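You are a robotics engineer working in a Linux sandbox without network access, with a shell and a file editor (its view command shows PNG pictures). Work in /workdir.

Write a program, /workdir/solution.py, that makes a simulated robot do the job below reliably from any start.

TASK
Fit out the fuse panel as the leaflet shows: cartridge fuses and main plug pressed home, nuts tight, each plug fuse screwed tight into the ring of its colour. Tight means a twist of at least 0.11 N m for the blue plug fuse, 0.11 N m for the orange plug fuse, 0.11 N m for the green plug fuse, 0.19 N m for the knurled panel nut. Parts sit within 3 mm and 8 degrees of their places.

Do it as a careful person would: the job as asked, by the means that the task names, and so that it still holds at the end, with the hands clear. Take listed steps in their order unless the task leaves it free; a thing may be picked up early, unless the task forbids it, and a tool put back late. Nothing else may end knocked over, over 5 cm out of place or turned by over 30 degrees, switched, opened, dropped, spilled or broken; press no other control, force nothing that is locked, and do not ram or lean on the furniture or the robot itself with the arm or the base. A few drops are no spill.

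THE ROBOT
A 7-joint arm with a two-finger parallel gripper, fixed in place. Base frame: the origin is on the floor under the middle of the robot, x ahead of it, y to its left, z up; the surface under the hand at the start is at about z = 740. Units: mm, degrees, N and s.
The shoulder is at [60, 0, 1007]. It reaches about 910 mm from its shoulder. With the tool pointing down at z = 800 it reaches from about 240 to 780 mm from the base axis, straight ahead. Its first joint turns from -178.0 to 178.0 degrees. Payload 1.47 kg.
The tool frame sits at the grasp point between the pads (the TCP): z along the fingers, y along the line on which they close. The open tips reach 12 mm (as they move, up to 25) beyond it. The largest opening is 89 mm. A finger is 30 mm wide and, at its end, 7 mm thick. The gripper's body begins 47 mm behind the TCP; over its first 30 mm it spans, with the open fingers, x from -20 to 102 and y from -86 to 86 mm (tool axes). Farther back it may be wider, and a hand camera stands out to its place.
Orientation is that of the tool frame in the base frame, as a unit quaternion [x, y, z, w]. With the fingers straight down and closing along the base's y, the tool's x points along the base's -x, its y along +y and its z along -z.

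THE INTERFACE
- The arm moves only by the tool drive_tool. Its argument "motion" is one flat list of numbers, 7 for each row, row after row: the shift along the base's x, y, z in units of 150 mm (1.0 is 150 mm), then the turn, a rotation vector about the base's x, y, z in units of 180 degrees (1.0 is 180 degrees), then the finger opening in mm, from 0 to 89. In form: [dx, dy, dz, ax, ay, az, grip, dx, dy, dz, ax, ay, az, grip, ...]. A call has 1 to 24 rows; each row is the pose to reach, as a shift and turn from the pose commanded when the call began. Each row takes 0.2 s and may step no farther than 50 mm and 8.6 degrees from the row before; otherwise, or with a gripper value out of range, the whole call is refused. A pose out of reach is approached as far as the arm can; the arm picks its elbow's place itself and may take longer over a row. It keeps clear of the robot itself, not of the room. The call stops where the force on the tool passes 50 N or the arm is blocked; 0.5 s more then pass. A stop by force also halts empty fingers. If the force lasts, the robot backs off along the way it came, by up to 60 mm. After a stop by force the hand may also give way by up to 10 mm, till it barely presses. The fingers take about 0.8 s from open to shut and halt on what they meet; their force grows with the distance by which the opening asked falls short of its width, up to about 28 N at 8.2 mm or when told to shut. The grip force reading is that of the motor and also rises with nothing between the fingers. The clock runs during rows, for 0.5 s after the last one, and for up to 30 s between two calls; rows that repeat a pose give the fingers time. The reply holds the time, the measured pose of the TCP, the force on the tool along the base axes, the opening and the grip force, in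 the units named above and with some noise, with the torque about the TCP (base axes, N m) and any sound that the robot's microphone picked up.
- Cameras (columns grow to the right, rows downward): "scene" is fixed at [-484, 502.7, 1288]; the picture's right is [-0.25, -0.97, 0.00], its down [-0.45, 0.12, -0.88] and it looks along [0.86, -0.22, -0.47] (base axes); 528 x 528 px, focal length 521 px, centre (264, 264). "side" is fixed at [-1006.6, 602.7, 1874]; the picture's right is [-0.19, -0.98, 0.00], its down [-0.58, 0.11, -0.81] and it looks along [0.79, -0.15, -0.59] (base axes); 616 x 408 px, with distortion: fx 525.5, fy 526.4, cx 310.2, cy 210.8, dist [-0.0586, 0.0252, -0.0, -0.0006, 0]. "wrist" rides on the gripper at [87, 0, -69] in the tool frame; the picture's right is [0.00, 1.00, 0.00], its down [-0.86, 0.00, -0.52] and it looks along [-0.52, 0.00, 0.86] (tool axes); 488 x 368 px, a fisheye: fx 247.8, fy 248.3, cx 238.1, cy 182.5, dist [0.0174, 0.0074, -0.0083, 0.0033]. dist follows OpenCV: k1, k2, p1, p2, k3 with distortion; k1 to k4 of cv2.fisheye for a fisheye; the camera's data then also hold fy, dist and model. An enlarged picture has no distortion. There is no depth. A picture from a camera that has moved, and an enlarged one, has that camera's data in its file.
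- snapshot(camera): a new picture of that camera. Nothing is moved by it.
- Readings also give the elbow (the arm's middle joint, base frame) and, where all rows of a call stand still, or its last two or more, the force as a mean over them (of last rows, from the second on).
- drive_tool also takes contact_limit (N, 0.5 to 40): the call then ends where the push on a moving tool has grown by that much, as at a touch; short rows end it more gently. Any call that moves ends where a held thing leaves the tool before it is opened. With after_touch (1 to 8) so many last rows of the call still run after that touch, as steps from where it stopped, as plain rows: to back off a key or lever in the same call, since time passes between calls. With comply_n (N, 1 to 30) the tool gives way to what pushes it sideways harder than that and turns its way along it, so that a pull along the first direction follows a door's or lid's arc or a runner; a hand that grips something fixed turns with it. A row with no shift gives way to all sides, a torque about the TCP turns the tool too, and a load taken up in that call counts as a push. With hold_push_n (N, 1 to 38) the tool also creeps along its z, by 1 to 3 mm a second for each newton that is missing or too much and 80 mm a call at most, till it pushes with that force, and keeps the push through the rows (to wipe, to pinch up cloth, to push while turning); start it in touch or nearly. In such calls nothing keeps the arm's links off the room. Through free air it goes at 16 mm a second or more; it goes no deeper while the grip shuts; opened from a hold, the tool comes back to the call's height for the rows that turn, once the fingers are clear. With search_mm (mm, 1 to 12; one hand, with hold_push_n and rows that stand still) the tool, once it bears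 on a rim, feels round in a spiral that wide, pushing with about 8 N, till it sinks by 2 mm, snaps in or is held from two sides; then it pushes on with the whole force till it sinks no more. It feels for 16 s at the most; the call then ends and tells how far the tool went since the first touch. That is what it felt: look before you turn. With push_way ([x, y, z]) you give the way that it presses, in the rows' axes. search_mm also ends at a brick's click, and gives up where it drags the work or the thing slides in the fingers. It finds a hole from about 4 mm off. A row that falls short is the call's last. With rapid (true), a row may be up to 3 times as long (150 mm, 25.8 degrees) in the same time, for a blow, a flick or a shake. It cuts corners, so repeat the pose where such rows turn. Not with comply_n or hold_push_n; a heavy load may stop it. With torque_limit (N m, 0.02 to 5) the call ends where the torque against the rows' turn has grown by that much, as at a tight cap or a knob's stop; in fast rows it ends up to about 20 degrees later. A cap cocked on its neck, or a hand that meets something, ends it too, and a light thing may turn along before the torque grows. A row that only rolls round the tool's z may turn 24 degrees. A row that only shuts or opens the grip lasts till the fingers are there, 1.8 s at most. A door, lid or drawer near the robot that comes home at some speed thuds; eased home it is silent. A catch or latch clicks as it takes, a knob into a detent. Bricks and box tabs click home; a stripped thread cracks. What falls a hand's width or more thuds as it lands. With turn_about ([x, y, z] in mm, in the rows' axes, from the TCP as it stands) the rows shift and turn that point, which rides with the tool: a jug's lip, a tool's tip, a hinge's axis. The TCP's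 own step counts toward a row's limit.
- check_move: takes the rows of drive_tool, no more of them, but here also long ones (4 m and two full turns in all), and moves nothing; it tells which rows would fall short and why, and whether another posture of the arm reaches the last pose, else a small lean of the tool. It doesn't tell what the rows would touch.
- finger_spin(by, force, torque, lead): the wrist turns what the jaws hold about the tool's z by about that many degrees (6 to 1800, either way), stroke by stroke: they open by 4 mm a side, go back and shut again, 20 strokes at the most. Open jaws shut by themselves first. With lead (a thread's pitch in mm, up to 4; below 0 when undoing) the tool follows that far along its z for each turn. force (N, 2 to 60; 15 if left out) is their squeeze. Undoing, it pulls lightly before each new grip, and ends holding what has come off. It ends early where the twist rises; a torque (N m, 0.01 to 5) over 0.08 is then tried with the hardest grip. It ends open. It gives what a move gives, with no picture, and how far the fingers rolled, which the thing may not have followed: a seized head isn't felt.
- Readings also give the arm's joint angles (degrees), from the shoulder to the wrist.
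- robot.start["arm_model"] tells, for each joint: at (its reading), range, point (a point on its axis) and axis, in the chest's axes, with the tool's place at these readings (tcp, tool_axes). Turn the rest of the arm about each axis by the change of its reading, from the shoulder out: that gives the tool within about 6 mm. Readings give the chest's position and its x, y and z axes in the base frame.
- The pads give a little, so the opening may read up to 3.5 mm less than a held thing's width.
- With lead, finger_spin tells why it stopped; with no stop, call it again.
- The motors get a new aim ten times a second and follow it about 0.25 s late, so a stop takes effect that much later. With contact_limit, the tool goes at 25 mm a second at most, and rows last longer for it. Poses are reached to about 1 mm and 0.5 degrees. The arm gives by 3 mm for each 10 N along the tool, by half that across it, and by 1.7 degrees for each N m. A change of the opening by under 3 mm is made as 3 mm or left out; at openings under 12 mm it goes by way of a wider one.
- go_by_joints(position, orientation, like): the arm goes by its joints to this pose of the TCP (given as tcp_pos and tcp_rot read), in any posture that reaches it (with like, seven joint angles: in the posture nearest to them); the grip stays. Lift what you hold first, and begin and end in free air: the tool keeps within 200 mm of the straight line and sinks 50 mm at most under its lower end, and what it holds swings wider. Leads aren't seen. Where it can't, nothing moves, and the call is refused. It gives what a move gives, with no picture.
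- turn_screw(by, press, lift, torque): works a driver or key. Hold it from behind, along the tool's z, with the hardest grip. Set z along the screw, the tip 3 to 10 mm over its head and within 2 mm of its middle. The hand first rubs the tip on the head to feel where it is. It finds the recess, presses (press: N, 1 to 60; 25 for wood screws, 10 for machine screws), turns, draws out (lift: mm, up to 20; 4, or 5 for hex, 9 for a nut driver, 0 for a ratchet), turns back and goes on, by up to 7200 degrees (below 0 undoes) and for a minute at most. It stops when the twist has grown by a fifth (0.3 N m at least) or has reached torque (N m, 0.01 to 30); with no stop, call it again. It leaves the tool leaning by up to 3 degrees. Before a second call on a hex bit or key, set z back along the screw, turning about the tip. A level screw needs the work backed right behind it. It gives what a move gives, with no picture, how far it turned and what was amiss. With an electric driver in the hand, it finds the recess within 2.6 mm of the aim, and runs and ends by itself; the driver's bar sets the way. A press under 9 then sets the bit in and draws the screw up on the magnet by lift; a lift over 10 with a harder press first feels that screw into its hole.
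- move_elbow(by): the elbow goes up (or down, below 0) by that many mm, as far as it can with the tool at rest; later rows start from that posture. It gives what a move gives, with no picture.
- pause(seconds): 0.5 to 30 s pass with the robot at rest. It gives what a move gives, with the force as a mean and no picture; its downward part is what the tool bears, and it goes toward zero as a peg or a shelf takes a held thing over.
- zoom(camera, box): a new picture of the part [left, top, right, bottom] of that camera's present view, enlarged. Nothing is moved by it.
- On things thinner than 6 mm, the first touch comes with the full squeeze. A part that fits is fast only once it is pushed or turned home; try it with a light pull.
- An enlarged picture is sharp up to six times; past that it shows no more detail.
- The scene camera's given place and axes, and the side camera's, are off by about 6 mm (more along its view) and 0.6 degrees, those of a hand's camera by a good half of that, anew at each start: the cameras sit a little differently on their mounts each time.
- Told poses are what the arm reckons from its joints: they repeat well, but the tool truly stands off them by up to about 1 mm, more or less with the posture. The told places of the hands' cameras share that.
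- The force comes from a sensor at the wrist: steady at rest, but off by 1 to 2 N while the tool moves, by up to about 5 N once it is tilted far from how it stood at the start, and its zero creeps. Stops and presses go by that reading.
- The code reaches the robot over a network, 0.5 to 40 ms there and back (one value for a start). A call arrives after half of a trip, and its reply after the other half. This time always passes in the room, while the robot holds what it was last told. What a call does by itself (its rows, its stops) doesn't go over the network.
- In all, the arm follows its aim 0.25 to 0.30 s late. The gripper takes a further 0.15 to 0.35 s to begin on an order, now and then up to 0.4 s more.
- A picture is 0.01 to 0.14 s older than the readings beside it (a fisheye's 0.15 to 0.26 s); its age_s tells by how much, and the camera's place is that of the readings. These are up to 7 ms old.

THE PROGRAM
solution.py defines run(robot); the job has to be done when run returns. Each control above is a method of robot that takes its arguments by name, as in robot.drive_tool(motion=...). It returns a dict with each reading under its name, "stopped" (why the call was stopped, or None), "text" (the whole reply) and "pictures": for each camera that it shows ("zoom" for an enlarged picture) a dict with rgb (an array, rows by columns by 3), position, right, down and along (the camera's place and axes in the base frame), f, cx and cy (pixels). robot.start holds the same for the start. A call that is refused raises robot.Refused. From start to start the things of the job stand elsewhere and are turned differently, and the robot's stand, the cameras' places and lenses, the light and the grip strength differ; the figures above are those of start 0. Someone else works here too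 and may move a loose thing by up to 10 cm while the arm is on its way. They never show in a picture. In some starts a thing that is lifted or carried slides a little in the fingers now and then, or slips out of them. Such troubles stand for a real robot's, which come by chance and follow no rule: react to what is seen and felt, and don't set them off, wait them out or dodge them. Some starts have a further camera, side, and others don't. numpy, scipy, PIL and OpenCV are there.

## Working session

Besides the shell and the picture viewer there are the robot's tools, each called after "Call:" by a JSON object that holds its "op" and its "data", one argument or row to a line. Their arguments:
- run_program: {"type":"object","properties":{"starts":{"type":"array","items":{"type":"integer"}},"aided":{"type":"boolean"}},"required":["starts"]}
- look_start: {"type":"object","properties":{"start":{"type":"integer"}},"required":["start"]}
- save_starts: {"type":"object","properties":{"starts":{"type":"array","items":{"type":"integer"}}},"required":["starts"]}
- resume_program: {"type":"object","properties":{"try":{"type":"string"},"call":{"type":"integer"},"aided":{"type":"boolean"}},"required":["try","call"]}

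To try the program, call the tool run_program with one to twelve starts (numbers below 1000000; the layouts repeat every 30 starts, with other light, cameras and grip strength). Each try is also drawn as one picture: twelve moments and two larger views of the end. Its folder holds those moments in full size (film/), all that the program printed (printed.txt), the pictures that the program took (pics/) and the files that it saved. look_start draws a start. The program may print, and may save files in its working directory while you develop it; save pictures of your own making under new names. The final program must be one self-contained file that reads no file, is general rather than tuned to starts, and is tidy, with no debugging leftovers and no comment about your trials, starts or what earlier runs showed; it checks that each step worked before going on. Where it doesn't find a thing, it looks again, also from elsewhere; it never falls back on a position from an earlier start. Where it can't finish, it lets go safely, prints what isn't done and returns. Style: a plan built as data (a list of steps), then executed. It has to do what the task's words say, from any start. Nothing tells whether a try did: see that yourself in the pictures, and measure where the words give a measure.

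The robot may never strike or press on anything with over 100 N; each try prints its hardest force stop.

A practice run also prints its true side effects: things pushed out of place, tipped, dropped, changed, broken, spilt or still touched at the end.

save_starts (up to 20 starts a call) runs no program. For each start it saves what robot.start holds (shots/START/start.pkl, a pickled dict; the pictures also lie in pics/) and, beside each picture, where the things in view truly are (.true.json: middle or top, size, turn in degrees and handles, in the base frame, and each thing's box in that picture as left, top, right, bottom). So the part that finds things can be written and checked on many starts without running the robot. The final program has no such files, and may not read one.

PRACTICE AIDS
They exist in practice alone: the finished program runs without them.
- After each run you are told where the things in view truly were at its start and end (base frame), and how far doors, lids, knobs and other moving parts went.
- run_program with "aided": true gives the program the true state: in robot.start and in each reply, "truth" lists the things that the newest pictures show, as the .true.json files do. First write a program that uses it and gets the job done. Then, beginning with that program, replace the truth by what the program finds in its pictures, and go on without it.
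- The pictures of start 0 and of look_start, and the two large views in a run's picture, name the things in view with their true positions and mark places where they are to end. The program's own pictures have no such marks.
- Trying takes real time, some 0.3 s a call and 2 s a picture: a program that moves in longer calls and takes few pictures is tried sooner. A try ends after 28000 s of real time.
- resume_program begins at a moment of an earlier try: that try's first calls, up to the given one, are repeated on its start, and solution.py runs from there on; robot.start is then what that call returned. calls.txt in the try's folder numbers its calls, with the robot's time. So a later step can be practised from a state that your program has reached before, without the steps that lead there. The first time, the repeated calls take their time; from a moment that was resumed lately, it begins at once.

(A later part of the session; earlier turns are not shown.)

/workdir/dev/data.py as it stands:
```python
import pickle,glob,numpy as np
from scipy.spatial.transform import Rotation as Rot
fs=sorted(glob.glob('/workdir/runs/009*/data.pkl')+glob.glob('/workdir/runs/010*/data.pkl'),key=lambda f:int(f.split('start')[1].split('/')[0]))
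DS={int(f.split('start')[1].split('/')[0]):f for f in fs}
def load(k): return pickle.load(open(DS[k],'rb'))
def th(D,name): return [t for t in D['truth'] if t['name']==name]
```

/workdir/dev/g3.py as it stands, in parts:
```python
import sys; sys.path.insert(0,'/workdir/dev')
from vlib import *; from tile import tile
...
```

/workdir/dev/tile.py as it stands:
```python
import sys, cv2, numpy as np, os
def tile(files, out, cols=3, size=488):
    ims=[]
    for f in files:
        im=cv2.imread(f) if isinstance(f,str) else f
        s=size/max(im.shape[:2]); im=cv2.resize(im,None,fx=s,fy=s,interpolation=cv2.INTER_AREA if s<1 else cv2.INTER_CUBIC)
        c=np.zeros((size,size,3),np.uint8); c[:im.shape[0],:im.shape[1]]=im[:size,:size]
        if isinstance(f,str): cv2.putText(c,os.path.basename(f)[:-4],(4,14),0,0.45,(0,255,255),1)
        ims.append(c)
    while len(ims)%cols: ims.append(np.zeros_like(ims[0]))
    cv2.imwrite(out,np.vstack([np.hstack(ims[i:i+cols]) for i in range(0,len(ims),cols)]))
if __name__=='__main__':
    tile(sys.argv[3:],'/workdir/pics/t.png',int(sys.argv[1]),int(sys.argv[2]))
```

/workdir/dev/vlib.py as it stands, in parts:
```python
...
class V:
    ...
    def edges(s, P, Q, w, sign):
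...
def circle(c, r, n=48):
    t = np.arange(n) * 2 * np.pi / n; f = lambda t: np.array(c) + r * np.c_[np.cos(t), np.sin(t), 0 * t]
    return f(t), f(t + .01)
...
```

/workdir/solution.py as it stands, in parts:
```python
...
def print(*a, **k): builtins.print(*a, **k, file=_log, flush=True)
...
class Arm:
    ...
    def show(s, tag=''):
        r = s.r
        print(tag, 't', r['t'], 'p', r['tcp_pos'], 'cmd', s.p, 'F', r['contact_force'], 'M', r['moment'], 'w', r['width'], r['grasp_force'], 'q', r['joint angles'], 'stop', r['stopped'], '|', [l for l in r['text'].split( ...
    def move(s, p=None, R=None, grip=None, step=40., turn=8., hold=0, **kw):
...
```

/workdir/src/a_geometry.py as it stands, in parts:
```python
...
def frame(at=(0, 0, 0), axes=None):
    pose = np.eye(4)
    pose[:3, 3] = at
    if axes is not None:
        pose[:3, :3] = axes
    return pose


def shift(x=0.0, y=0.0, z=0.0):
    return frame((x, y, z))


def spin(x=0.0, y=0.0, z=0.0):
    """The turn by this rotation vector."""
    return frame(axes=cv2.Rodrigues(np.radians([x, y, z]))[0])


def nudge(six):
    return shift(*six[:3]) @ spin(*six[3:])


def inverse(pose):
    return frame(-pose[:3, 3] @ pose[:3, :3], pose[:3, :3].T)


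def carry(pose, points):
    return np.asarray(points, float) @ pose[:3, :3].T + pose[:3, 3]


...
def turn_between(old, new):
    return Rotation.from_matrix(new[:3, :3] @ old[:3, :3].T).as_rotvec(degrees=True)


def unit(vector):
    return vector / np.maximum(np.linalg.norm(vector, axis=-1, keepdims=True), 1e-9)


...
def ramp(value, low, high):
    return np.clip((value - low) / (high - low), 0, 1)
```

View /workdir/pics/t.png

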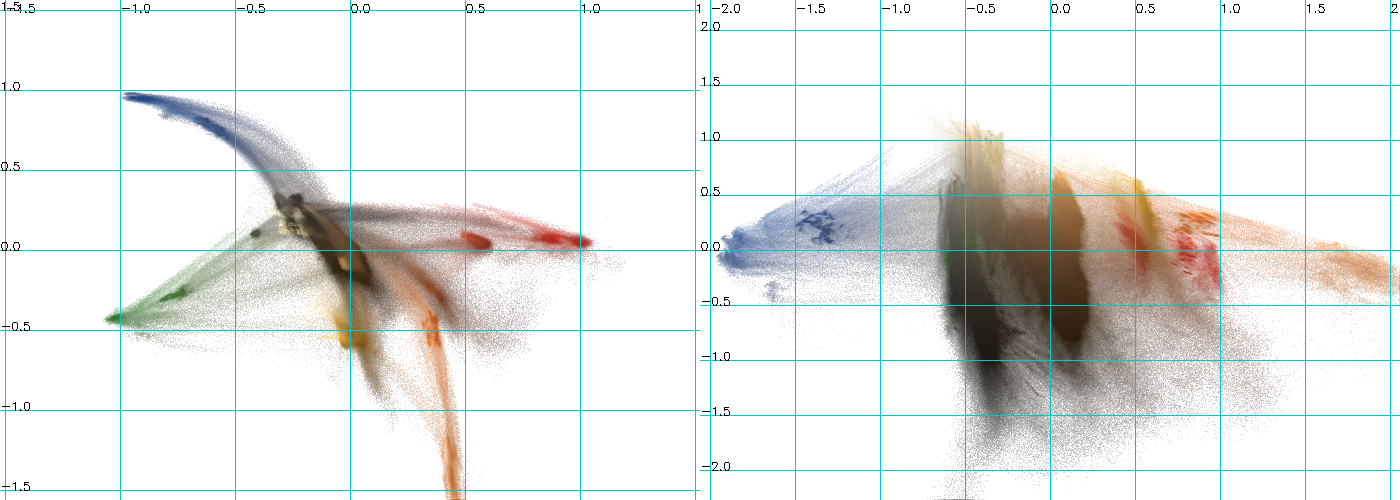

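```bash
cd /workdir && cat > src/b_shapes.py <<'E'


# ---------------------------------------------------------------- shapes
# A shape is a list of convex pieces (look, corner points), painted in this order.

def lathe(*profile, at=(0, 0), sides=32):
    """A body of revolution through these (radius, height) pairs."""
    turn = np.arange(sides) * 2 * np.pi / sides
    return np.vstack([np.c_[at[0] + r * np.cos(turn), at[1] + r * np.sin(turn), np.full(sides, z)]
                      for r, z in profile])


def slab(xs, ys, zs, corner=0.0):
    """A box between these bounds, its upright edges rounded by `corner`."""
    if not corner:
        return np.array(list(itertools.product(xs, ys, zs)), float)
    centres = itertools.product((xs[0] + corner, xs[1] - corner), (ys[0] + corner, ys[1] - corner))
    return np.vstack([lathe(*[(corner, z) for z in zs], at=c, sides=12) for c in centres])


def moved(shape, pose, plain=False):
    return [(None if plain else look, carry(pose, points)) for look, points in shape]


SOCKETS = [(35, 32), (90, 32), (35, -32), (90, -32)]
STUDS = [(-137, 0), (137, 0)]
CLIPS = [(-96.3, 26), (-96.3, -26)]
MAIN_SOCKET = (-44.7, 0)
RIM, SOCKET_TOP, COVER_TOP = 33.5, 36.0, 36.5

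PANEL_CASE = [
    ('grey', slab((-152, 152), (-66, 66), (0, RIM), 6)),
    ('dark', slab((-149, 149), (-63, 63), (RIM,), 3)),
    ('light', slab((12, 113), (-56, 56), (20,))),
    *[('copper', slab(sorted((x + side * 17.05, x + side * 29.05)), (y - 10.55, y + 10.55), (12, 24.75)))
      for x, y in CLIPS for side in (-1, 1)],
    *[(None, lathe((18.7, 20), (18.7, SOCKET_TOP), at=at)) for at in SOCKETS],
    (None, lathe((22, 10), (22, SOCKET_TOP), at=MAIN_SOCKET)),
]
PANEL_TOPS = [
    *[piece for at in SOCKETS for piece in (('light', lathe((18.7, SOCKET_TOP), at=at)),
                                            ('dark', lathe((13.8, SOCKET_TOP - 1), at=at)))],
    (None, lathe((22, SOCKET_TOP), at=MAIN_SOCKET)),
    *[('dark', lathe((3.4, SOCKET_TOP), at=(MAIN_SOCKET[0], y))) for y in (-11, 11)],
    *[(None, lathe((6, RIM), (3, 45.4), at=at)) for at in STUDS],
]
PANEL = PANEL_CASE + PANEL_TOPS

COVER_PLATE = [
    ('grey', slab((-152, 152), (-66, 66), (0, 3), 6)),
    ('light', slab((-130, -72), (18, 54), (3,))),
    *[piece for at in SOCKETS for piece in (('ring', lathe((25.6, 3), at=at)),
                                            ('grey', lathe((21.3, 3), at=at)),
                                            (None, lathe((20.3, 3), at=at)))],
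    (None, lathe((23, 3), at=MAIN_SOCKET)),
]
HANDLE_X = -3.5
COVER_HANDLE = [('black', slab((HANDLE_X - 5, HANDLE_X + 5), (-21, 21), (3, 23)))]
COVER = COVER_PLATE + COVER_HANDLE

CARTRIDGE = [
    ('brass', lathe((6.3, -25.5), (7.1, -24.7), (7.1, -13))),
    ('red', lathe((6.6, -13), (6.6, 13))),
    ('brass', lathe((7.1, 13), (7.1, 24.7), (6.3, 25.5))),
]
NUT = [
    ('dark', lathe((3.3, -7.3))),
    ('steel', lathe((7.5, -7.3), (7.5, -2.7))),
    ('steel', lathe((12, -2.7), (12, 6.5), (11.2, 7.3))),
    ('dark', lathe((3.3, 6.5))),
]
MAIN_PLUG = [
    *[('copper', lathe((1.5, -22), (2.7, -21), (2.7, -8), at=(x, 0), sides=12)) for x in (-11, 11)],
    ('black', lathe((21.5, -8), (21.5, 0))),
    ('red', slab((-21.5, 21.5), (-6, 6), (0, 22), 2)),
]


def plug_fuse(colour):
    return [('brass', lathe((6, -18), (13, -12), (13, 3))),
            (colour, lathe((16.3, 3), (16.3, 16), (14.5, 18))),
            ('label', lathe((9.5, 18)))]


def tip_reach(opening):
    """How far the fingertips stand beyond the TCP."""
    return np.sqrt(55 ** 2 - (opening / 2 - 9.03) ** 2) - 30.04


def finger_solids(opening):
    inner, tip = opening / 2, tip_reach(opening)
    knee_y, knee_z = 55 + 0.35 * opening, -45 - 0.28 * opening
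    pad = np.vstack([slab((-15, 15), (inner, inner + 7), (tip,)),
                     slab((-15, 15), (inner, inner + 11), (tip - 38,))])
    link = np.vstack([slab((-13, 13), (inner + 2, inner + 18), (tip - 40,)),
                      slab((-13, 13), (knee_y,), (knee_z - 8, knee_z + 8)),
                      slab((-13, 13), (15,), (-70,))])
    return [solid * (1, side, 1) for solid in (pad, link) for side in (-1, 1)]


PALM = np.vstack([slab((-23, 23), (-51, 51), (-47,)), slab((-27, 27), (-51, 51), (-75,))])
E
cat > src/c_vision.py <<'E'


# ---------------------------------------------------------------- vision
# A look rates each pixel from 0 to 1 by its log colour, taken relative to the bench's wood:
# u is red over green, v is blue over green, l is brightness.

def plainness(u, v):
    return ramp(v - u, 0.2, 0.36) * ramp(v - u, 0.95, 0.75) * ramp(u + v, -0.45, -0.25)


LOOKS = {
    'blue': lambda u, v, l: ramp(v - u, 0.8, 1.05),
    'green': lambda u, v, l: ramp(-u - v / 2, 0.4, 0.6) * ramp(v, 0.3, 0.1),
    'orange': lambda u, v, l: ramp(u, 0.15, 0.27) * ramp(v, -0.2, -0.35),
    'red': lambda u, v, l: ramp(u, 0.22, 0.4) * ramp(v, -0.22, -0.08),
    'copper': lambda u, v, l: ramp(u, 0.12, 0.25) * ramp(v, 0.05, -0.08),
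    'brass': lambda u, v, l: ramp(v + 1.3 * u, -0.18, -0.35) * ramp(np.abs(u), 0.33, 0.2),
    'grey': lambda u, v, l: plainness(u, v),
    'steel': lambda u, v, l: plainness(u, v) * ramp(l, -0.55, -0.15),
    'black': lambda u, v, l: ramp(v - u, 0.12, 0.28) * ramp(l, -0.05, -0.4),
    'label': lambda u, v, l: ramp(v - u, 0.1, 0.25) * ramp(v - u, 0.95, 0.75) * ramp(u, -0.6, -0.45),
    'light': lambda u, v, l: ramp(v - u, 0.1, 0.25) * ramp(l, 0.1, 0.45),
    'dark': lambda u, v, l: ramp(l, 0.1, -0.35),
    'wood': lambda u, v, l: ramp(np.abs(v - u + 0.05), 0.4, 0.25) * ramp(np.abs(v + 1.3 * u), 0.3, 0.2),
    'ring': lambda *colour: np.max([LOOKS[name](*colour) for name in COLOURS], axis=0),
}
COLOURS = ('blue', 'orange', 'green')
SHADES = {'light': 1, 'dark': -1}


def log_colour(rgb):
    return np.log(np.asarray(rgb, np.float32) + 6)


class Eye:
    """What is known of one camera: the error of its told place and how wood looks to it."""

    def __init__(self, picture):
        self.fix = np.eye(4)
        self.learn_wood(picture['rgb'].reshape(-1, 3))

    def learn_wood(self, pixels):
        colour = log_colour(pixels)
        u, v = colour[:, 0] - colour[:, 1], colour[:, 2] - colour[:, 1]
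        woody = np.hypot(u - 0.31, v + 0.41) < 0.2
        self.wood = np.median(colour[woody], axis=0) if woody.any() else log_colour((100, 72, 46))


class View:
    """One picture; `cover` holds the solids that hide parts of it."""

    def __init__(self, picture, eye, cover=()):
        self.picture, self.eye, self.cover = picture, eye, list(cover)
        self.size = picture['rgb'].shape[:2]
        self.focal = np.array([picture['f'], picture.get('fy', picture['f'])])
        self.centre = np.array([picture['cx'], picture['cy']]) - 0.5
        self.fisheye = picture.get('model') == 'fisheye'
        axes = np.array([picture['right'], picture['down'], picture['along']]).T
        self.told = frame(picture['position'], Rotation.from_matrix(axes).as_matrix())
        self.smooth = cv2.GaussianBlur(picture['rgb'].astype(np.float32), (0, 0), 0.8)
        self.maps = {}

    @property
    def pose(self):
        return self.told @ self.eye.fix

    def project(self, points, told=False):
        local = carry(inverse(self.told if told else self.pose), points)
        flat, depth = local[..., :2], local[..., 2:]
        if not self.fisheye:
            return flat / np.maximum(depth, 1.0) * self.focal + self.centre
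        off = np.arctan2(np.linalg.norm(flat, axis=-1, keepdims=True), depth)
        bent = off * np.polyval([*self.picture['dist'][::-1], 1], np.minimum(off, 1.3) ** 2)
        return unit(flat) * bent * self.focal + self.centre

    def ray(self, pixel):
        return unit(self.pose[:3, :3] @ np.r_[(pixel - self.centre) / self.focal, 1])

    def pixels_per_mm(self, point):
        return self.focal[0] / np.linalg.norm(point - self.pose[:3, 3])

    def look(self, name):
        if name not in self.maps:
            colour = log_colour(self.smooth) - self.eye.wood
            red, green, blue = np.moveaxis(colour, 2, 0)
            self.maps[name] = LOOKS[name](red - green, blue - green, colour.mean(2)).astype(np.float32)
        return self.maps[name]

    def seen(self):
        """1 where the picture shows the room, 0 where it is hidden or blank."""
        hidden = (paint([self.project(solid) for solid in self.cover], self.size) > 0).astype(np.uint8)
        if self.fisheye:
            rows, columns = np.indices(self.size)
            hidden[np.hypot(columns - self.centre[0], rows - self.centre[1]) > 1.02 * self.focal[0]] = 1
        return 1 - cv2.dilate(hidden, np.ones((7, 7), np.uint8)).astype(np.float32)


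class Chart:
    """Several views laid out on one level plane, as if seen from straight above."""

    def __init__(self, views, plane, half, step):
        self.views, self.plane, self.half, self.step = views, plane, np.array(half), step
        xs, ys = np.meshgrid(*[np.arange(-h, h + step / 2, step) for h in half])
        self.points = carry(plane, np.dstack([xs, ys, 0 * xs]))
        self.size = xs.shape
        self.sources = [view.project(self.points).astype(np.float32) for view in views]
        self.weights = [self.lay(view.seen(), source) * unit(view.pose[:3, 3] - self.points)[..., 2] ** 2
                        for view, source in zip(views, self.sources)]
        self.maps = {}

    @staticmethod
    def lay(image, source):
        return cv2.remap(image, source, None, cv2.INTER_LINEAR)

    def project(self, points):
        return (carry(inverse(self.plane), points)[..., :2] + self.half) / self.step

    def look(self, name):
        if name not in self.maps:
            total = sum(self.lay(view.look(name), source) * weight
                        for view, source, weight in zip(self.views, self.sources, self.weights))
            self.maps[name] = (total / (sum(self.weights) + 1e-6)).astype(np.float32)
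        return self.maps[name]

    def seen(self):
        return (sum(self.weights) > 0.02).astype(np.float32)

    def scores(self, shape, heading):
        """How well the shape, turned to this heading, matches at each point: from -1 to 1."""
        pose = self.plane @ spin(z=heading)
        outlines = [self.project(carry(pose, points)) - self.half / self.step for _, points in shape]
        score, area = correlate(self.look, self.seen(), shape, outlines, 4 / self.step)
        return score / area

    def best(self, shape, headings, allowed=1.0):
        found = []
        for heading in headings:
            score = self.scores(shape, heading) * allowed
            at = np.unravel_index(np.argmax(score), score.shape)
            found.append((score[at], frame(self.points[at], (self.plane @ spin(z=heading))[:3, :3])))
        return max(found, key=lambda entry: entry[0])


def paint(outlines, size):
    """A picture of piece numbers, from 1 on, with later pieces over earlier ones."""
    labels = np.zeros(size, np.uint8)
    for number, outline in enumerate(outlines, 1):
        hull = cv2.convexHull(np.round(np.clip(outline, -2e4, 2e4) * 16).astype(np.int32))
        cv2.fillConvexPoly(labels, hull, number, shift=4)
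    return labels


def stencils(shape, labels, border):
    """For each look, +1 where the shape shows it and less than 0 in a border round the shape."""
    width = 2 * max(1, round(border)) + 1
    around = (cv2.dilate(labels, np.ones((width, width), np.uint8)) > 0) & (labels == 0)
    rim = cv2.dilate(around.astype(np.uint8), np.ones((5, 5), np.uint8)) > 0
    result = {}
    for name in {look for look, _ in shape if look}:
        own = np.array([False] + [look == name for look, _ in shape])[labels]
        beside = cv2.dilate((own & rim).astype(np.uint8), np.ones((width, width), np.uint8)) > 0
        result[name] = own.astype(np.float32) - 0.5 * (around & beside).astype(np.float32)
    return result


def correlate(look, seen, shape, outlines, border):
    """The match of a shape, outlined about pixel (0, 0), at every pixel; and its highest value."""
    reach = int(np.abs(np.vstack(outlines)).max() + border + 2)
    labels = paint([outline + reach for outline in outlines], (2 * reach + 1,) * 2)
    score, area = 0, 0
    for name, stencil in stencils(shape, labels, border).items():
        score = score + cv2.filter2D((2 * look(name) - 1) * seen, -1, stencil, borderType=cv2.BORDER_CONSTANT)
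        area += np.abs(stencil).sum()
    return score, area


def ordered(shape, pose, view, stacked):
    """The pieces of a stack along its own z, far ones first."""
    if not stacked:
        return shape
    level = carry(inverse(pose), view.pose[:3, 3])[2]
    return sorted(shape, key=lambda piece: -abs(level - piece[1][:, 2].mean()) - (piece[0] != 'dark') * 3)


def sample(image, pixels):
    return map_coordinates(image, [pixels[..., 1], pixels[..., 0]], order=1)


def outline_points(view, shape, pose):
    """Points along the visible outline of each piece, with their outward normals in the picture."""
    outlines = [view.project(carry(pose, points)) for _, points in shape]
    labels, seen = paint(outlines, view.size), view.seen()
    for number, ((look, points), outline) in enumerate(zip(shape, outlines), 1):
        if look is None:
            continue
        hull = cv2.convexHull(outline.astype(np.float32), returnPoints=False)[:, 0]
        loop = np.r_[hull, hull[0]]
        run = np.r_[0, np.cumsum(np.linalg.norm(np.diff(outline[loop], axis=0), axis=1))]
        steps = np.linspace(0, run[-1], int(np.clip(run[-1] / 4, 12, 150)), endpoint=False)
        model, ahead = (np.stack([np.interp(steps + d, run, points[loop, k]) for k in range(3)], 1)
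                        for d in (0.1, 0.2))
        pixels = view.project(carry(pose, model))
        normals = unit(view.project(carry(pose, ahead)) - pixels)[:, ::-1] * (1, -1)
        inside = np.all((pixels > 5) & (pixels < np.array(view.size[::-1]) - 6), axis=1)
        model, pixels, normals = model[inside], pixels[inside], normals[inside]
        inner, outer = (labels[tuple(np.round(pixels + d * normals).astype(int).T[::-1])] for d in (-1.5, 2.5))
        alike = np.array([False] + [other == look and look not in SHADES for other, _ in shape])
        keep = (inner == number) & (outer < number) & ~alike[outer] & (sample(seen, pixels) > 0.99)
        if keep.any():
            yield look, model[keep], pixels[keep], normals[keep]


def edge_marks(view, shape, pose, reach):
    """Pairs the shape's outline with the picture's edges that lie within `reach` mm of it."""
    span = max(1.5, reach * view.pixels_per_mm(pose[:3, 3]))
    offsets = np.arange(-np.ceil(span) - 3, np.ceil(span) + 3.1, 0.5)
    rows = [np.zeros((0, 8))]
    for look, model, pixels, normals in outline_points(view, shape, pose):
        line = pixels[:, None] + normals[:, None] * offsets[:, None]
        colour = np.sqrt(np.stack([sample(view.smooth[..., k], line) for k in range(3)], -1) + 6)
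        drop = (colour[:, 4:-6] - colour[:, 6:-4])
        if look in SHADES:
            strength = SHADES[look] * drop.sum(2) / np.sqrt(3)
        else:
            member = sample(view.look(look), line)
            strength = np.linalg.norm(drop, axis=2) * ramp(member[:, :-10] - member[:, 10:], 0.1, 0.5)
        peak = np.argmax(strength[:, 1:-1], axis=1) + 1
        before, top, after = (strength[np.arange(len(peak)), peak + k] for k in (-1, 0, 1))
        offset = offsets[5 + peak] + 0.25 * (before - after) / np.minimum(before - 2 * top + after, -1e-6)
        weight = ramp(top, 0.12, 0.4) * (top >= np.maximum(before, after))
        offset = np.where(weight > 0, offset, 0)
        rows.append(np.c_[model, pixels + normals * offset[:, None], normals, weight])
    return np.vstack(rows)


def misses(view, pose, marks):
    return np.sum((view.project(carry(pose, marks[:, :3])) - marks[:, 3:5]) * marks[:, 5:7], axis=1)


def adjust(shape, place, views, spread, reaches, stacked=False):
    """Finds the values x, each within about its spread, for which place(x) fits the views' edges."""
    x, spread = np.zeros(len(spread)), np.array(spread, float)
    for reach in reaches:
        pose = place(x)
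        marks = [edge_marks(view, ordered(shape, pose, view, stacked), pose, reach) for view in views]
        trust = np.concatenate([m[:, 7] for m in marks])
        slack = np.concatenate([np.full(len(m), max(0.5, reach * view.pixels_per_mm(pose[:3, 3]) / 3))
                                for view, m in zip(views, marks)])

        def errors(values):
            trial = place(values)
            return np.concatenate([misses(view, trial, m) for view, m in zip(views, marks)]) / slack

        slope = np.stack([errors(x + 0.01 * step) for step in np.eye(len(x))], 1)
        error = errors(x)
        slope = (slope - error[:, None]) / 0.01
        change = np.zeros(len(x))
        for _ in range(4):
            weight = trust / (1 + (error + slope @ change) ** 2) / 4
            normal = slope.T @ (slope * weight[:, None]) + np.diag(spread ** -2)
            change = -np.linalg.solve(normal, slope.T @ (weight * error) + x / spread ** 2)
        x = x + change
    hits = (trust > 0.2) & (np.abs(error + slope @ change) < 2)
    return place(x), hits.mean() if len(hits) >= 20 else 0.0


def refine(shape, pose, views, spread, reaches=(2.5, 2, 1.2, 0.7, 0.5), stacked=False, axes=None):
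    """The pose that best fits the edges, and the share of the outline that lies on an edge.

    The spread is that of a shift and a turn in `axes` (the base's if left out).
    """
    pivot = frame(pose[:3, 3], None if axes is None else axes[:3, :3])
    return adjust(shape, lambda x: pivot @ nudge(x) @ inverse(pivot) @ pose, views, spread, reaches, stacked)


def calibrate(eye, shape, pose, views):
    """Corrects the hand camera's told place so that a known shape fits all views at once."""
    def place(x):
        eye.fix = nudge(x[6:])
        return pose @ nudge(x[:6])

    spread = (15, 15, 1, 0.05, 0.05, 5, 5, 5, 6, 0.5, 0.5, 0.5)
    return adjust(shape, place, views, spread, (9, 7, 5, 3, 2, 1.2, 0.8, 0.8))
E
cat > dev/build.py <<'E'
import sys,glob,re
final='--final' in sys.argv
out=''
for f in sorted(glob.glob('/workdir/src/*.py')):
    if final and f.endswith('_dev.py'): continue
    for l in open(f):
        if '#DEV' in l and final: continue
        out+=l
open('/workdir/solution.py','w').write(out); open('/workdir/dev/sol.py','w').write(out)
E
cat >> dev/data.py <<'E'
import cv2, sys, time
sys.path.insert(0,'/workdir/dev')
import sol as S
from tile import tile
np.set_printoptions(precision=2,suppress=True,linewidth=200)
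def toolof(r): return S.frame(r['tcp_pos'],Rot.from_quat(r['tcp_rot']).as_matrix())
def mk(r,p,eye):
    T=toolof(r); return S.View(p,eye,[S.carry(T,s) for s in S.finger_solids(r['width'])+[S.PALM]])
def truepose(t,z=None):
    c=np.array(t['centre'],float)
    if z is not None: c[2]=z
    return S.shift(*c)@S.spin(z=t['yaw'])
def overlay(view,shape,pose,z=2,stacked=False,reach=1.,im=None,crop=None):
    if im is None: im=cv2.resize(view.picture['rgb'][:,:,::-1],None,fx=z,fy=z,interpolation=cv2.INTER_CUBIC)
    im=np.ascontiguousarray(im)
    m=S.edge_marks(view,S.ordered(shape,pose,view,stacked),pose,reach)
    P=view.project(S.carry(pose,m[:,:3]))
    for u,w in zip((P+.5)*z-.5,m[:,7]): cv2.circle(im,(int(u[0]*16),int(u[1]*16)),14,(0,255,0) if w>.2 else (255,0,255),-1,cv2.LINE_AA,4)
    cs,_=cv2.findContours(cv2.resize((1-view.seen()).astype(np.uint8),None,fx=z,fy=z,interpolation=cv2.INTER_NEAREST),cv2.RETR_LIST,cv2.CHAIN_APPROX_NONE); cv2.drawContours(im,cs,-1,(255,255,0),1)
    return im
E
python3 dev/build.py && cat > dev/k1.py <<'E'
from data import *
ims=[]; cal={}
for k in DS:
    D=load(k); eye=S.Eye(D['views'][0][2]); V=[mk(v[1],v[2],eye) for v in D['views'] if v[0]=='calib']
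    P0=truepose(th(D,'fuse panel')[0],740); t=time.time()
    P,q=S.calibrate(eye,S.PANEL,P0,V); cal[k]=(eye.fix,P)
    print(k,'%.1fs q %.2f'%(time.time()-t,q),(S.inverse(P0)@P)[:3,3],S.turn_between(P0,P),'fix',eye.fix[:3,3],S.turn_between(np.eye(4),eye.fix))
    if k==11: ims=[overlay(v,S.PANEL,P) for v in V[:2]]
pickle.dump(cal,open('/workdir/dev/cal.pkl','wb'))
tile(ims,'/workdir/pics/t.png',2,900)
E
cd dev && python3 k1.py
```

```text
0 0.6s q 0.72 [ 0.18 -0.17  0.81] [-0.01 -0.04 -0.14] fix [-1.72  0.85 -6.82] [ 0.06 -0.13  0.25]
1 0.6s q 0.71 [-0.88 -0.18  0.21] [ 0.05 -0.02 -0.71] fix [1.88 2.07 4.29] [-0.48 -0.64  0.81]
2 0.5s q 0.63 [-1.99 -0.23  0.25] [-0.02 -0.02  0.04] fix [-2.67 -0.31 -3.95] [-0.17 -0.01 -0.39]
4 0.5s q 0.63 [-0.67 -0.05  0.09] [-0.01 -0.    0.37] fix [ 1.31 -5.05  0.44] [-0.05  0.48 -0.45]
6 0.5s q 0.60 [-1.78 -0.   -0.23] [0.06 0.05 0.9 ] fix [-5.32  5.41  8.07] [ 0.07  0.43 -0.57]
7 0.6s q 0.61 [-0.15  0.24  0.35] [-0.01 -0.05 -0.17] fix [-3.32 -1.34 -5.38] [-0.2   0.19  0.45]
8 0.5s q 0.74 [-1.9  -0.44  0.3 ] [0.02 0.04 0.13] fix [ 2.86  3.97 -0.92] [0.23 0.34 0.39]
9 0.5s q 0.76 [ 0.02  0.26 -1.61] [-0.02 -0.02  0.59] fix [0.18 0.31 3.99] [-0.11  0.08 -0.37]
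10 0.5s q 0.64 [0.23 0.75 0.15] [-0.01 -0.05 -0.58] fix [ 5.46  2.16 11.38] [-0.34 -0.35  0.62]
11 0.5s q 0.72 [-0.98  0.92  2.87] [ 0.03 -0.02 -1.25] fix [ 5.85  4.83 -1.95] [ 0.06 -0.65  1.18]
12 0.6s q 0.70 [ 0.08  0.35 -1.43] [0.02 0.05 0.94] fix [-6.43  0.54  4.35] [ 0.32  0.45 -0.77]
13 0.5s q 0.68 [ 0.12 -0.59  0.38] [-0.01 -0.03 -0.02] fix [0.82 0.56 1.82] [0.4  0.08 0.19]
14 0.5s q 0.74 [-0.27 -0.09  0.43] [ 0.   -0.02  0.23] fix [2.44 1.68 0.04] [ 0.07  0.32 -0.15]
15 0.5s q 0.77 [ 0.02  0.13 -0.83] [-0.01 -0.03  0.42] fix [-2.38  3.47  2.88] [-0.2   0.31 -0.48]
16 0.5s q 0.72 [-0.3  -0.11  0.58] [-0.06 -0.05  0.71] fix [-1.53  1.34 -3.9 ] [-0.17  0.17 -0.58]
17 0.5s q 0.76 [-1.46 -0.17  1.81] [0.04 0.02 0.49] fix [-0.96  1.16  1.75] [ 0.2   0.18 -0.4 ]
```

View /workdir/pics/t.png

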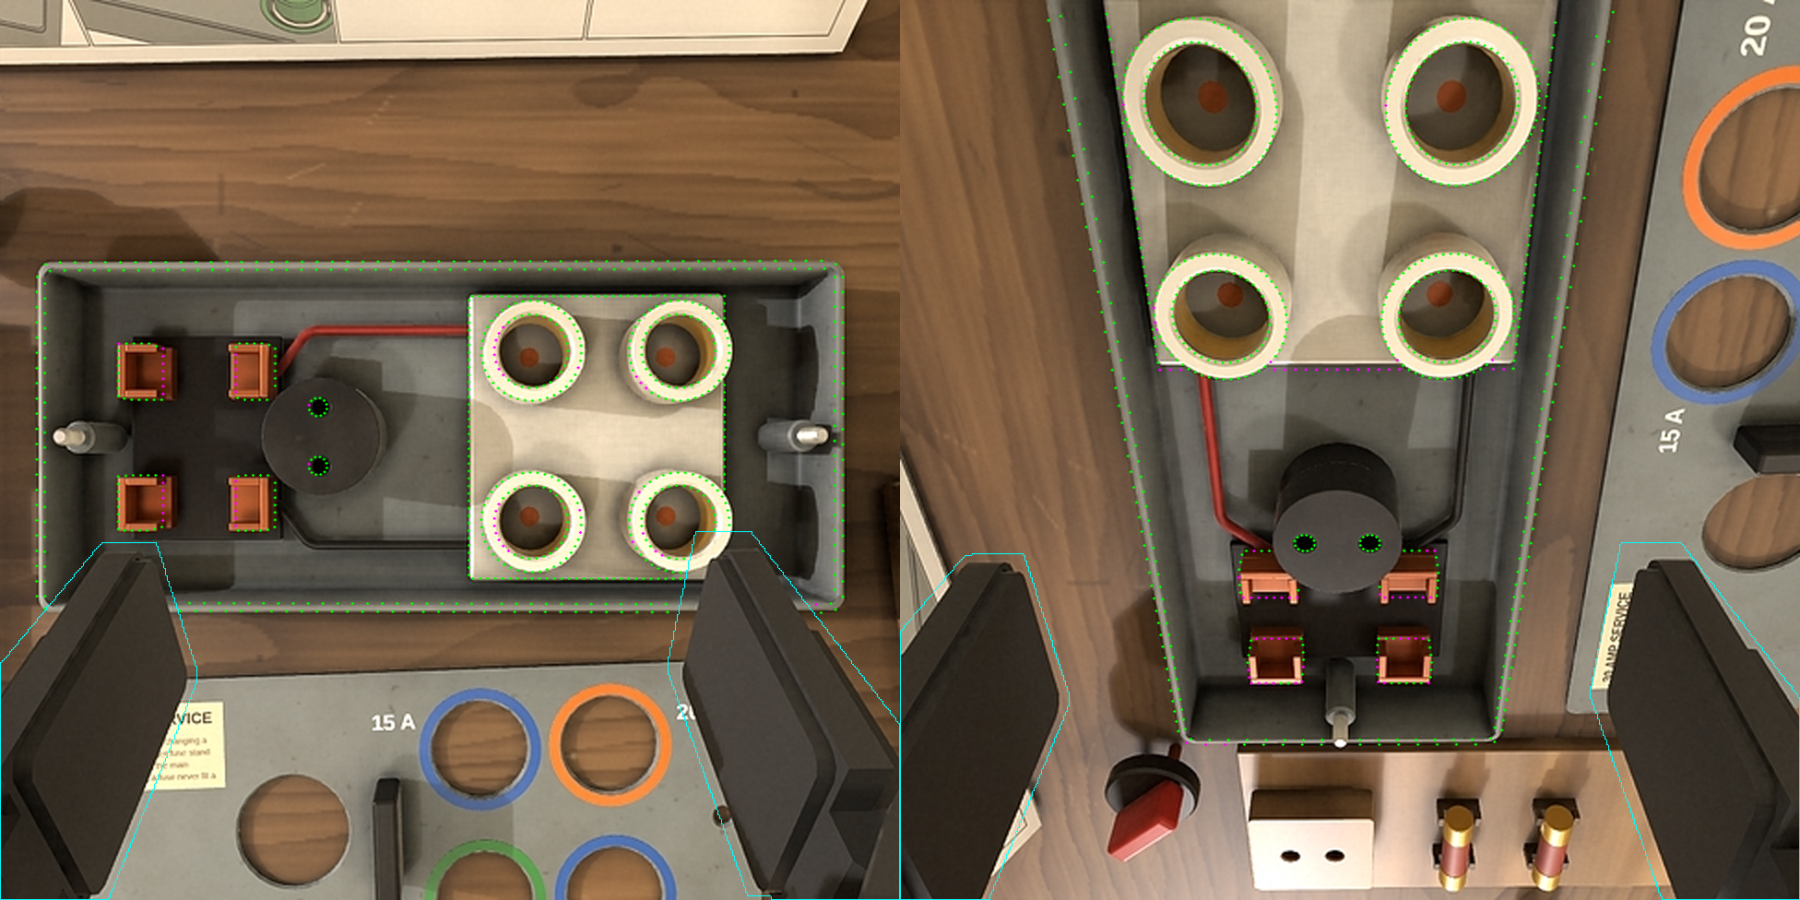

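```bash
cd /workdir/dev && cat > dims.py <<'E'
from data import *
import re, importlib
def fitdims(make, p0, free, obs, stacked=False, reach=1., rounds=3, prior=3., spread=(5,5,5,3,3,3)):
    """obs: list of [views, pose]; make(params)->shape. Joint fit of poses and named sizes."""
    p=dict(p0)
    for it in range(rounds):
        shape=make(p); alts=[make({**p,k:p[k]+.2}) for k in free]
        N=np.zeros((len(free),)*2); g=np.zeros(len(free)); E=[]
        for o in obs:
            views,pose=o; pose,q=S.refine(shape,pose,views,spread,(reach*1.5,reach,reach*.7),stacked); o[1]=pose
            Js=[];es=[];ws=[]
            for v in views:
                m=S.edge_marks(v,S.ordered(shape,pose,v,stacked),pose,reach); m=m[m[:,7]>.2]
                if not len(m): continue
                e=S.misses(v,pose,m); piv=S.frame(pose[:3,3])
                J=[(S.misses(v,piv@S.nudge(np.eye(6)[i]*.01)@S.inverse(piv)@pose,m)-e)/.01 for i in range(6)]
                # support-function change of the piece that owns each mark
                px=v.project(S.carry(pose,m[:,:3])); n=m[:,5:7]
                sup=lambda sh:np.stack([(v.project(S.carry(pose,pts))@n.T).max(0) for _,pts in sh])
                s0=sup(shape); d=np.abs(s0-(px*n).sum(1)); 
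                for i,(lk,pts) in enumerate(shape):
                    o2=v.project(S.carry(pose,pts)); d[i]+=1e3*((px<o2.min(0)-1)|(px>o2.max(0)+1)).any(1)+1e3*(lk is None)
                own=d.argmin(0); ii=np.arange(len(m))
                J+=[(sup(a)[own,ii]-s0[own,ii])/.2 for a in alts]
                Js.append(np.array(J).T); es.append(e); ws.append(m[:,7]/(1+(e/.7)**2))
            if not Js: continue
            J=np.vstack(Js); e=np.concatenate(es); w=np.concatenate(ws); H=J.T@(J*w[:,None]); b=J.T@(w*e); E.append(e)
            H[:6,:6]+=np.diag(np.array(spread,float)**-2)
            K=H[6:,:6]@np.linalg.inv(H[:6,:6]); N+=H[6:,6:]-K@H[:6,6:]; g+=b[6:]-K@b[:6]
        d=-np.linalg.solve(N+np.eye(len(free))/prior**2,g)
        for k,x in zip(free,d): p[k]+=x*1.3
        print('med %.3f'%np.median(np.abs(np.concatenate(E))),' '.join(f'{k}={p[k]:.2f}' for k in free))
    print('sd',' '.join(f'{k}={s:.2f}' for k,s in zip(free,np.sqrt(np.diag(np.linalg.inv(N+np.eye(len(free))/prior**2))))))
    return p
E
cat > k2.py <<'E'
from dims import *
from sol import slab,lathe
def make(p):
    SO=[(p['sx0'],p['sy']),(p['sx1'],p['sy']),(p['sx0'],-p['sy']),(p['sx1'],-p['sy'])]
    return [('grey', slab((-p['L'], p['L']), (-p['W'], p['W']), (0, p['rim']), 6)),
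    ('dark', slab((-p['Li'],p['Li']), (-p['Wi'], p['Wi']), (p['rim2'],), 3)),
    ('light', slab((p['px0'], p['px1']), (-p['py'], p['py']), (p['pz'],))),
    *[('copper', slab(sorted((p['cx'] + side * p['ci'], p['cx'] + side * p['co'])), (y - p['cw'], y + p['cw']), (p['cb'], p['ct']))) for y in (p['cy'],-p['cy']) for side in (-1, 1)],
    *[(None, lathe((18.7, 20), (18.7, 36), at=at)) for at in SO],(None, lathe((22, 10), (22, 36), at=(-44.7,0))),
    *[piece for at in SO for piece in (('light', lathe((p['ro'], 36), at=at)),('dark', lathe((p['ri'], p['zi']), at=at)))],
    (None, lathe((22, 36), at=(-44.7,0))),
    *[('dark', lathe((p['hr'], p['hz']), at=(p['hx'], y))) for y in (-p['hy'], p['hy'])],
    *[(None, lathe((6, 33.5), (3, 45.4), at=at)) for at in S.STUDS]]
p0=dict(sx0=35,sx1=90,sy=32,L=152,W=66,rim=33.5,Li=149,Wi=63,rim2=33.5,px0=12,px1=113,py=56,pz=18,cx=-96.3,ci=15,co=29.05,cw=10.55,cb=10,ct=24.75,cy=26,ro=18.7,ri=13.8,zi=35,hr=3.4,hz=36,hx=-44.7,hy=11)
cal=pickle.load(open('cal.pkl','rb')); obs=[]
for k in DS:
    D=load(k); eye=S.Eye(D['views'][0][2]); eye.fix=cal[k][0]
    for v in D['views']:
        if v[0]=='calib': obs.append([[mk(v[1],v[2],eye)],cal[k][1]])
p=fitdims(make,p0,[k for k in p0 if k not in('sx0','sx1','sy')],obs,reach=1.5,rounds=3)
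p=fitdims(make,p,[k for k in p0 if k not in('sx0','sx1','sy')],obs,reach=.8,rounds=3)
tile([overlay(o[0][0],make(p),o[1]) for o in (obs[36],obs[39])],'/workdir/pics/t.png',2,900)
E
python3 k2.py
```

```text
med 0.450 L=151.87 W=65.80 rim=33.87 Li=149.28 Wi=63.16 rim2=33.54 px0=11.01 px1=113.84 py=57.40 pz=16.08 cx=-96.54 ci=14.46 co=29.05 cw=10.26 cb=9.93 ct=25.16 cy=26.11 ro=18.90 ri=13.38 zi=34.98 hr=3.05 hz=36.61 hx=-44.95 hy=10.97
med 0.268 L=151.77 W=65.74 rim=34.00 Li=149.39 Wi=63.19 rim2=33.61 px0=10.85 px1=114.05 py=57.67 pz=15.67 cx=-96.57 ci=14.25 co=29.01 cw=10.18 cb=9.81 ct=25.48 cy=26.15 ro=18.91 ri=13.42 zi=35.01 hr=3.08 hz=36.62 hx=-44.97 hy=10.98
med 0.251 L=151.72 W=65.74 rim=34.05 Li=149.43 Wi=63.20 rim2=33.64 px0=10.90 px1=114.17 py=57.81 pz=15.35 cx=-96.59 ci=14.06 co=29.03 cw=10.15 cb=9.73 ct=25.46 cy=26.18 ro=18.90 ri=13.42 zi=35.00 hr=3.08 hz=36.60 hx=-44.98 hy=10.98
sd L=0.06 W=0.02 rim=0.07 Li=0.05 Wi=0.02 rim2=0.05 px0=0.02 px1=0.04 py=0.02 pz=0.05 cx=0.03 ci=0.03 co=0.02 cw=0.02 cb=0.09 ct=0.07 cy=0.02 ro=0.01 ri=0.01 zi=0.03 hr=0.02 hz=0.06 hx=0.03 hy=0.03
med 0.232 L=151.70 W=65.75 rim=34.06 Li=149.45 Wi=63.20 rim2=33.66 px0=10.94 px1=114.22 py=57.87 pz=15.21 cx=-96.61 ci=14.05 co=29.03 cw=10.13 cb=9.64 ct=25.49 cy=26.19 ro=18.90 ri=13.42 zi=35.00 hr=3.07 hz=36.60 hx=-44.98 hy=10.98
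med 0.227 L=151.70 W=65.76 rim=34.04 Li=149.46 Wi=63.21 rim2=33.67 px0=10.95 px1=114.26 py=57.90 pz=15.13 cx=-96.62 ci=14.03 co=29.03 cw=10.12 cb=9.60 ct=25.49 cy=26.20 ro=18.90 ri=13.42 zi=35.00 hr=3.07 hz=36.60 hx=-44.98 hy=10.98
med 0.225 L=151.70 W=65.76 rim=34.04 Li=149.47 Wi=63.21 rim2=33.67 px0=10.95 px1=114.26 py=57.91 pz=15.11 cx=-96.62 ci=14.02 co=29.03 cw=10.11 cb=9.61 ct=25.49 cy=26.20 ro=18.90 ri=13.42 zi=35.00 hr=3.07 hz=36.60 hx=-44.98 hy=10.98
sd L=0.06 W=0.02 rim=0.07 Li=0.05 Wi=0.02 rim2=0.05 px0=0.02 px1=0.04 py=0.02 pz=0.05 cx=0.03 ci=0.03 co=0.02 cw=0.01 cb=0.08 ct=0.07 cy=0.01 ro=0.01 ri=0.01 zi=0.03 hr=0.02 hz=0.06 hx=0.03 hy=0.03
```

View /workdir/pics/t.png

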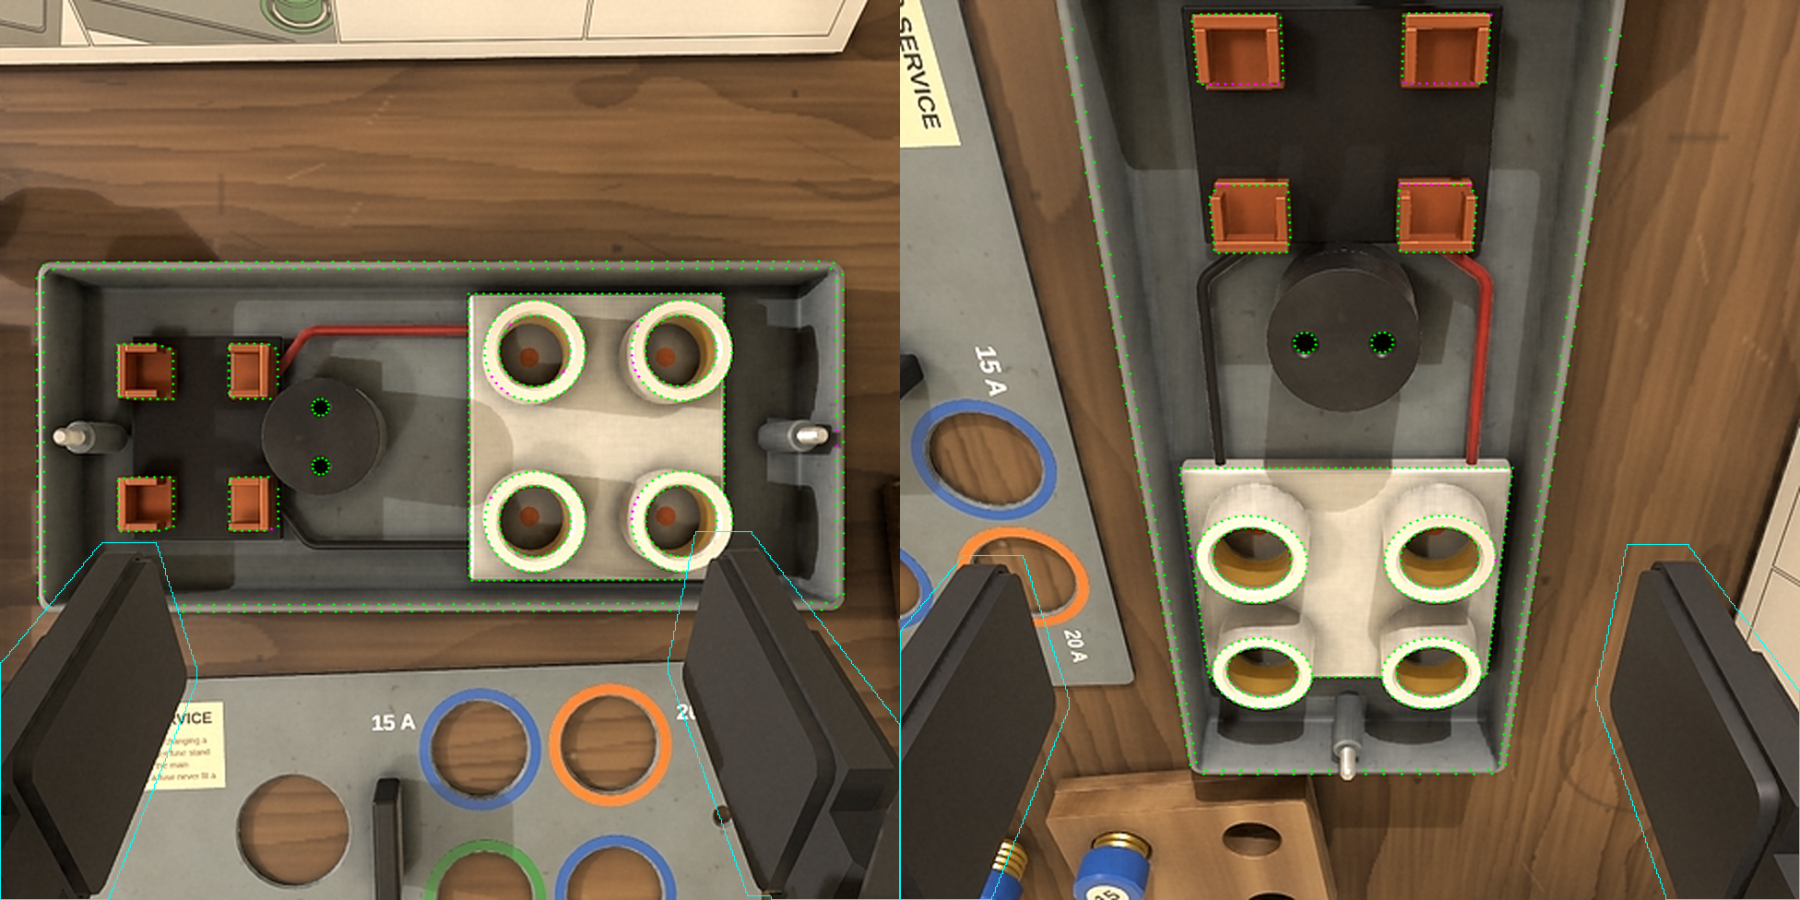

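```bash
cd /workdir && python3 - <<'E'
s=open('src/b_shapes.py').read()
a=s.index('CLIPS = '); b=s.index('PANEL = PANEL_CASE')
s=s[:a]+'''CLIPS = [(-96.6, 26.1), (-96.6, -26.1)]
MAIN_SOCKET = (-45, 0)
RIM, SOCKET_TOP, COVER_TOP, STUD_TOP = 34.0, 36.0, 37.0, 45.5

PANEL_CASE = [
    ('grey', slab((-151.7, 151.7), (-65.8, 65.8), (0, RIM), 6)),
    ('dark', slab((-149.5, 149.5), (-63.2, 63.2), (RIM - 0.3,), 3)),
    ('light', slab((11, 114.2), (-57.9, 57.9), (4, 15))),
    *[('copper', carry(shift(x, y) @ spin(z=turn), np.vstack([slab((14, 29), (-10.1, 10.1), (10, 15)),
                                                              slab((17, 29), (-10.1, 10.1), (25.5,))])))
      for x, y in CLIPS for turn in (0, 180)],
    *[(None, lathe((18.7, 15), (18.7, SOCKET_TOP), at=at)) for at in SOCKETS],
    (None, lathe((22, 10), (22, SOCKET_TOP), at=MAIN_SOCKET)),
]
PANEL_TOPS = [
    *[piece for at in SOCKETS for piece in (('light', lathe((18.9, SOCKET_TOP), at=at)),
                                            ('dark', lathe((13.4, SOCKET_TOP - 1), at=at)))],
    (None, lathe((22, SOCKET_TOP), at=MAIN_SOCKET)),
    *[('dark', lathe((3.1, SOCKET_TOP + 0.6), at=(MAIN_SOCKET[0], y))) for y in (-11, 11)],
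    *[(None, lathe((6, RIM), (3, STUD_TOP), at=at)) for at in STUDS],
]
'''+s[b:]
open('src/b_shapes.py','w').write(s)
E
python3 dev/build.py; cd dev; cat > k1.py <<'E'
from data import *
ims=[]; cal={}
for k in DS:
    D=load(k); eye=S.Eye(D['views'][0][2]); V=[mk(v[1],v[2],eye) for v in D['views'] if v[0] in('calib','survey')]
    P0=truepose(th(D,'fuse panel')[0],740); t=time.time()
    P,q=S.calibrate(eye,S.PANEL,P0,V); P,q=S.calibrate(eye,S.PANEL,P,V); cal[k]=(eye.fix,P)
    M=S.inverse(toolof(D['views'][0][1]))@V[0].told
    print(k,'%.1fs q %.2f'%(time.time()-t,q),(S.inverse(P0)@P)[:3,3],S.turn_between(P0,P)[2].round(2),'fix(tool)',M[:3,:3]@eye.fix[:3,3],S.turn_between(np.eye(4),eye.fix),end=' | ')
    print(*[(S.inverse(P)@S.refine(S.PANEL,P,[v],(3,3,3,.01,.01,1),(2,1,.7))[0])[:3,3].round(1) for v in V[3:]])
pickle.dump(cal,open('/workdir/dev/cal.pkl','wb'))
E
python3 k1.py
```

```text
0 1.5s q 0.81 [ 0.45 -0.16  0.91] -0.12 fix(tool) [ 3.35 -1.63 -6.49] [-0.04 -0.14  0.25] | [ 0.1 -0.1  0.1] [-0.3 -0.2 -1.1] [-0.2  0.1  0.1] [-0.2  0.1  0.5]
1 1.5s q 0.77 [-0.51  0.   -0.13] -0.06 fix(tool) [-3.11  0.63  2.81] [-0.64 -0.33  0.24] | [ 0.8 -0.1  0.2] [ 0.   0.  -0.1] [-0.3 -0.2  0.3] [-0.8  0.1  0.3]
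2 1.5s q 0.75 [-1.79 -0.2   0.94] -0.11 fix(tool) [ 2.41 -1.41 -4.39] [-0.1  -0.3  -0.32] | [-0.2 -0.1  0.5] [-0.1 -0.1 -0.3] [ 0.1  0.1 -0.1] [-0.2 -0.1  0.4]
4 1.5s q 0.78 [-0.5  -0.09  0.47] 0.1 fix(tool) [4.09 2.22 2.09] [ 0.01  0.28 -0.21] | [-0.2  0.  -0.4] [-0.  -0.1 -0.3] [-0.1 -0.1 -0.2] [-0.1  0.1  0.8]
6 1.6s q 0.71 [-1.74 -0.04 -0.51] 0.23 fix(tool) [-8.79 -4.68  4.15] [0.05 0.26 0.11] | [-0.3 -0.   0.1] [ 0.1  0.  -0.1] [ 0.4 -1.3  0.3] [ 0.2  0.1 -0.2]
7 1.5s q 0.73 [0.13 0.29 0.34] 0.02 fix(tool) [ 4.04 -3.87 -4.13] [-0.21  0.33  0.3 ] | [-0.  -0.  -0.4] [ 0.1 -0.2  0.4] [-0.6 -0.3 -0.8] [0.  0.1 0.4]
8 1.5s q 0.83 [-1.66 -0.49  0.47] 0.08 fix(tool) [-2.22  3.4  -3.16] [0.11 0.22 0.4 ] | [-0.1 -0.1  0.4] [-0.  -0.1  0. ] [-0.1  0.3  0.3] [ 0.3 -0.  -0.3]
9 1.4s q 0.83 [ 0.29  0.2  -1.38] 0.02 fix(tool) [-1.87  0.88  2.67] [-0.17 -0.1   0.18] | [-0.1 -0.1 -0.2] [ 0.  -0.1 -0.3] [-0.  -0.1  0.1] [-0.4  0.1  0.3]
10 1.5s q 0.80 [0.6  0.86 0.13] -0.09 fix(tool) [-7.03  5.27  8.32] [-0.42 -0.29  0.15] | [ 0.4 -0.1  0.6] [-0.2  0.2 -0.7] [-0.   0.   0.2] [-1.3 -0.   0.5]
11 1.5s q 0.78 [-0.74  1.11  2.56] -0.11 fix(tool) [-3.07  3.89 -4.88] [ 0.15 -0.15  0.2 ] | [ 1.2 -0.1  0.9] [-0.   0.  -0.5] [-0.2 -0.1  0.2] [-0.8  0.1  0.8]
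12 1.5s q 0.75 [ 0.23  0.22 -1.05] -0.02 fix(tool) [-1.86 -4.24  3.08] [ 0.14 -0.07  0.08] | [-0.5 -0.1 -0.5] [ 0.   0.  -0.1] [0.5 0.2 0.8] [-0.1  0.1 -0.1]
13 1.6s q 0.78 [ 0.33 -0.65  0.81] -0.08 fix(tool) [-1.3   1.85  0.33] [ 0.43 -0.16  0.2 ] | [-0.1 -0.1 -0.1] [-0.   0.1 -0.7] [-0.3  0.1  0.6] [-0.5  0.2  0.6]
14 1.5s q 0.83 [ 0.   -0.1   0.65] -0.0 fix(tool) [-1.1   3.02 -1.37] [0.03 0.17 0.09] | [ 0.  -0.   0.1] [-0.1  0.  -0.4] [ 0.1 -0.2 -0. ] [-0.3  0.   0.2]
15 1.5s q 0.84 [ 0.24  0.06 -0.62] 0.0 fix(tool) [-3.95 -1.74  0.32] [-0.29  0.15 -0.07] | [-0.  -0.  -0.4] [ 0.1 -0.  -0.2] [-0.1 -0.1  0.1] [-0.4  0.1  0.4]
16 1.5s q 0.79 [-0.17 -0.31  1.08] 0.01 fix(tool) [ 1.06  0.8  -5.17] [-0.13 -0.38  0.01] | [-0.7  0.   0.3] [-0.1 -0.1 -0.4] [0.2 0.7 0.1] [-0.1 -0.   0.7]
17 1.5s q 0.83 [-1.31 -0.2   2.08] 0.11 fix(tool) [-1.82  0.02  0.15] [ 0.24 -0.06 -0.06] | [-0.2  0.  -0.1] [ 0.  -0.1 -0.3] [-0.  -0.1  0.1] [-0.1  0.1  0.1]
```

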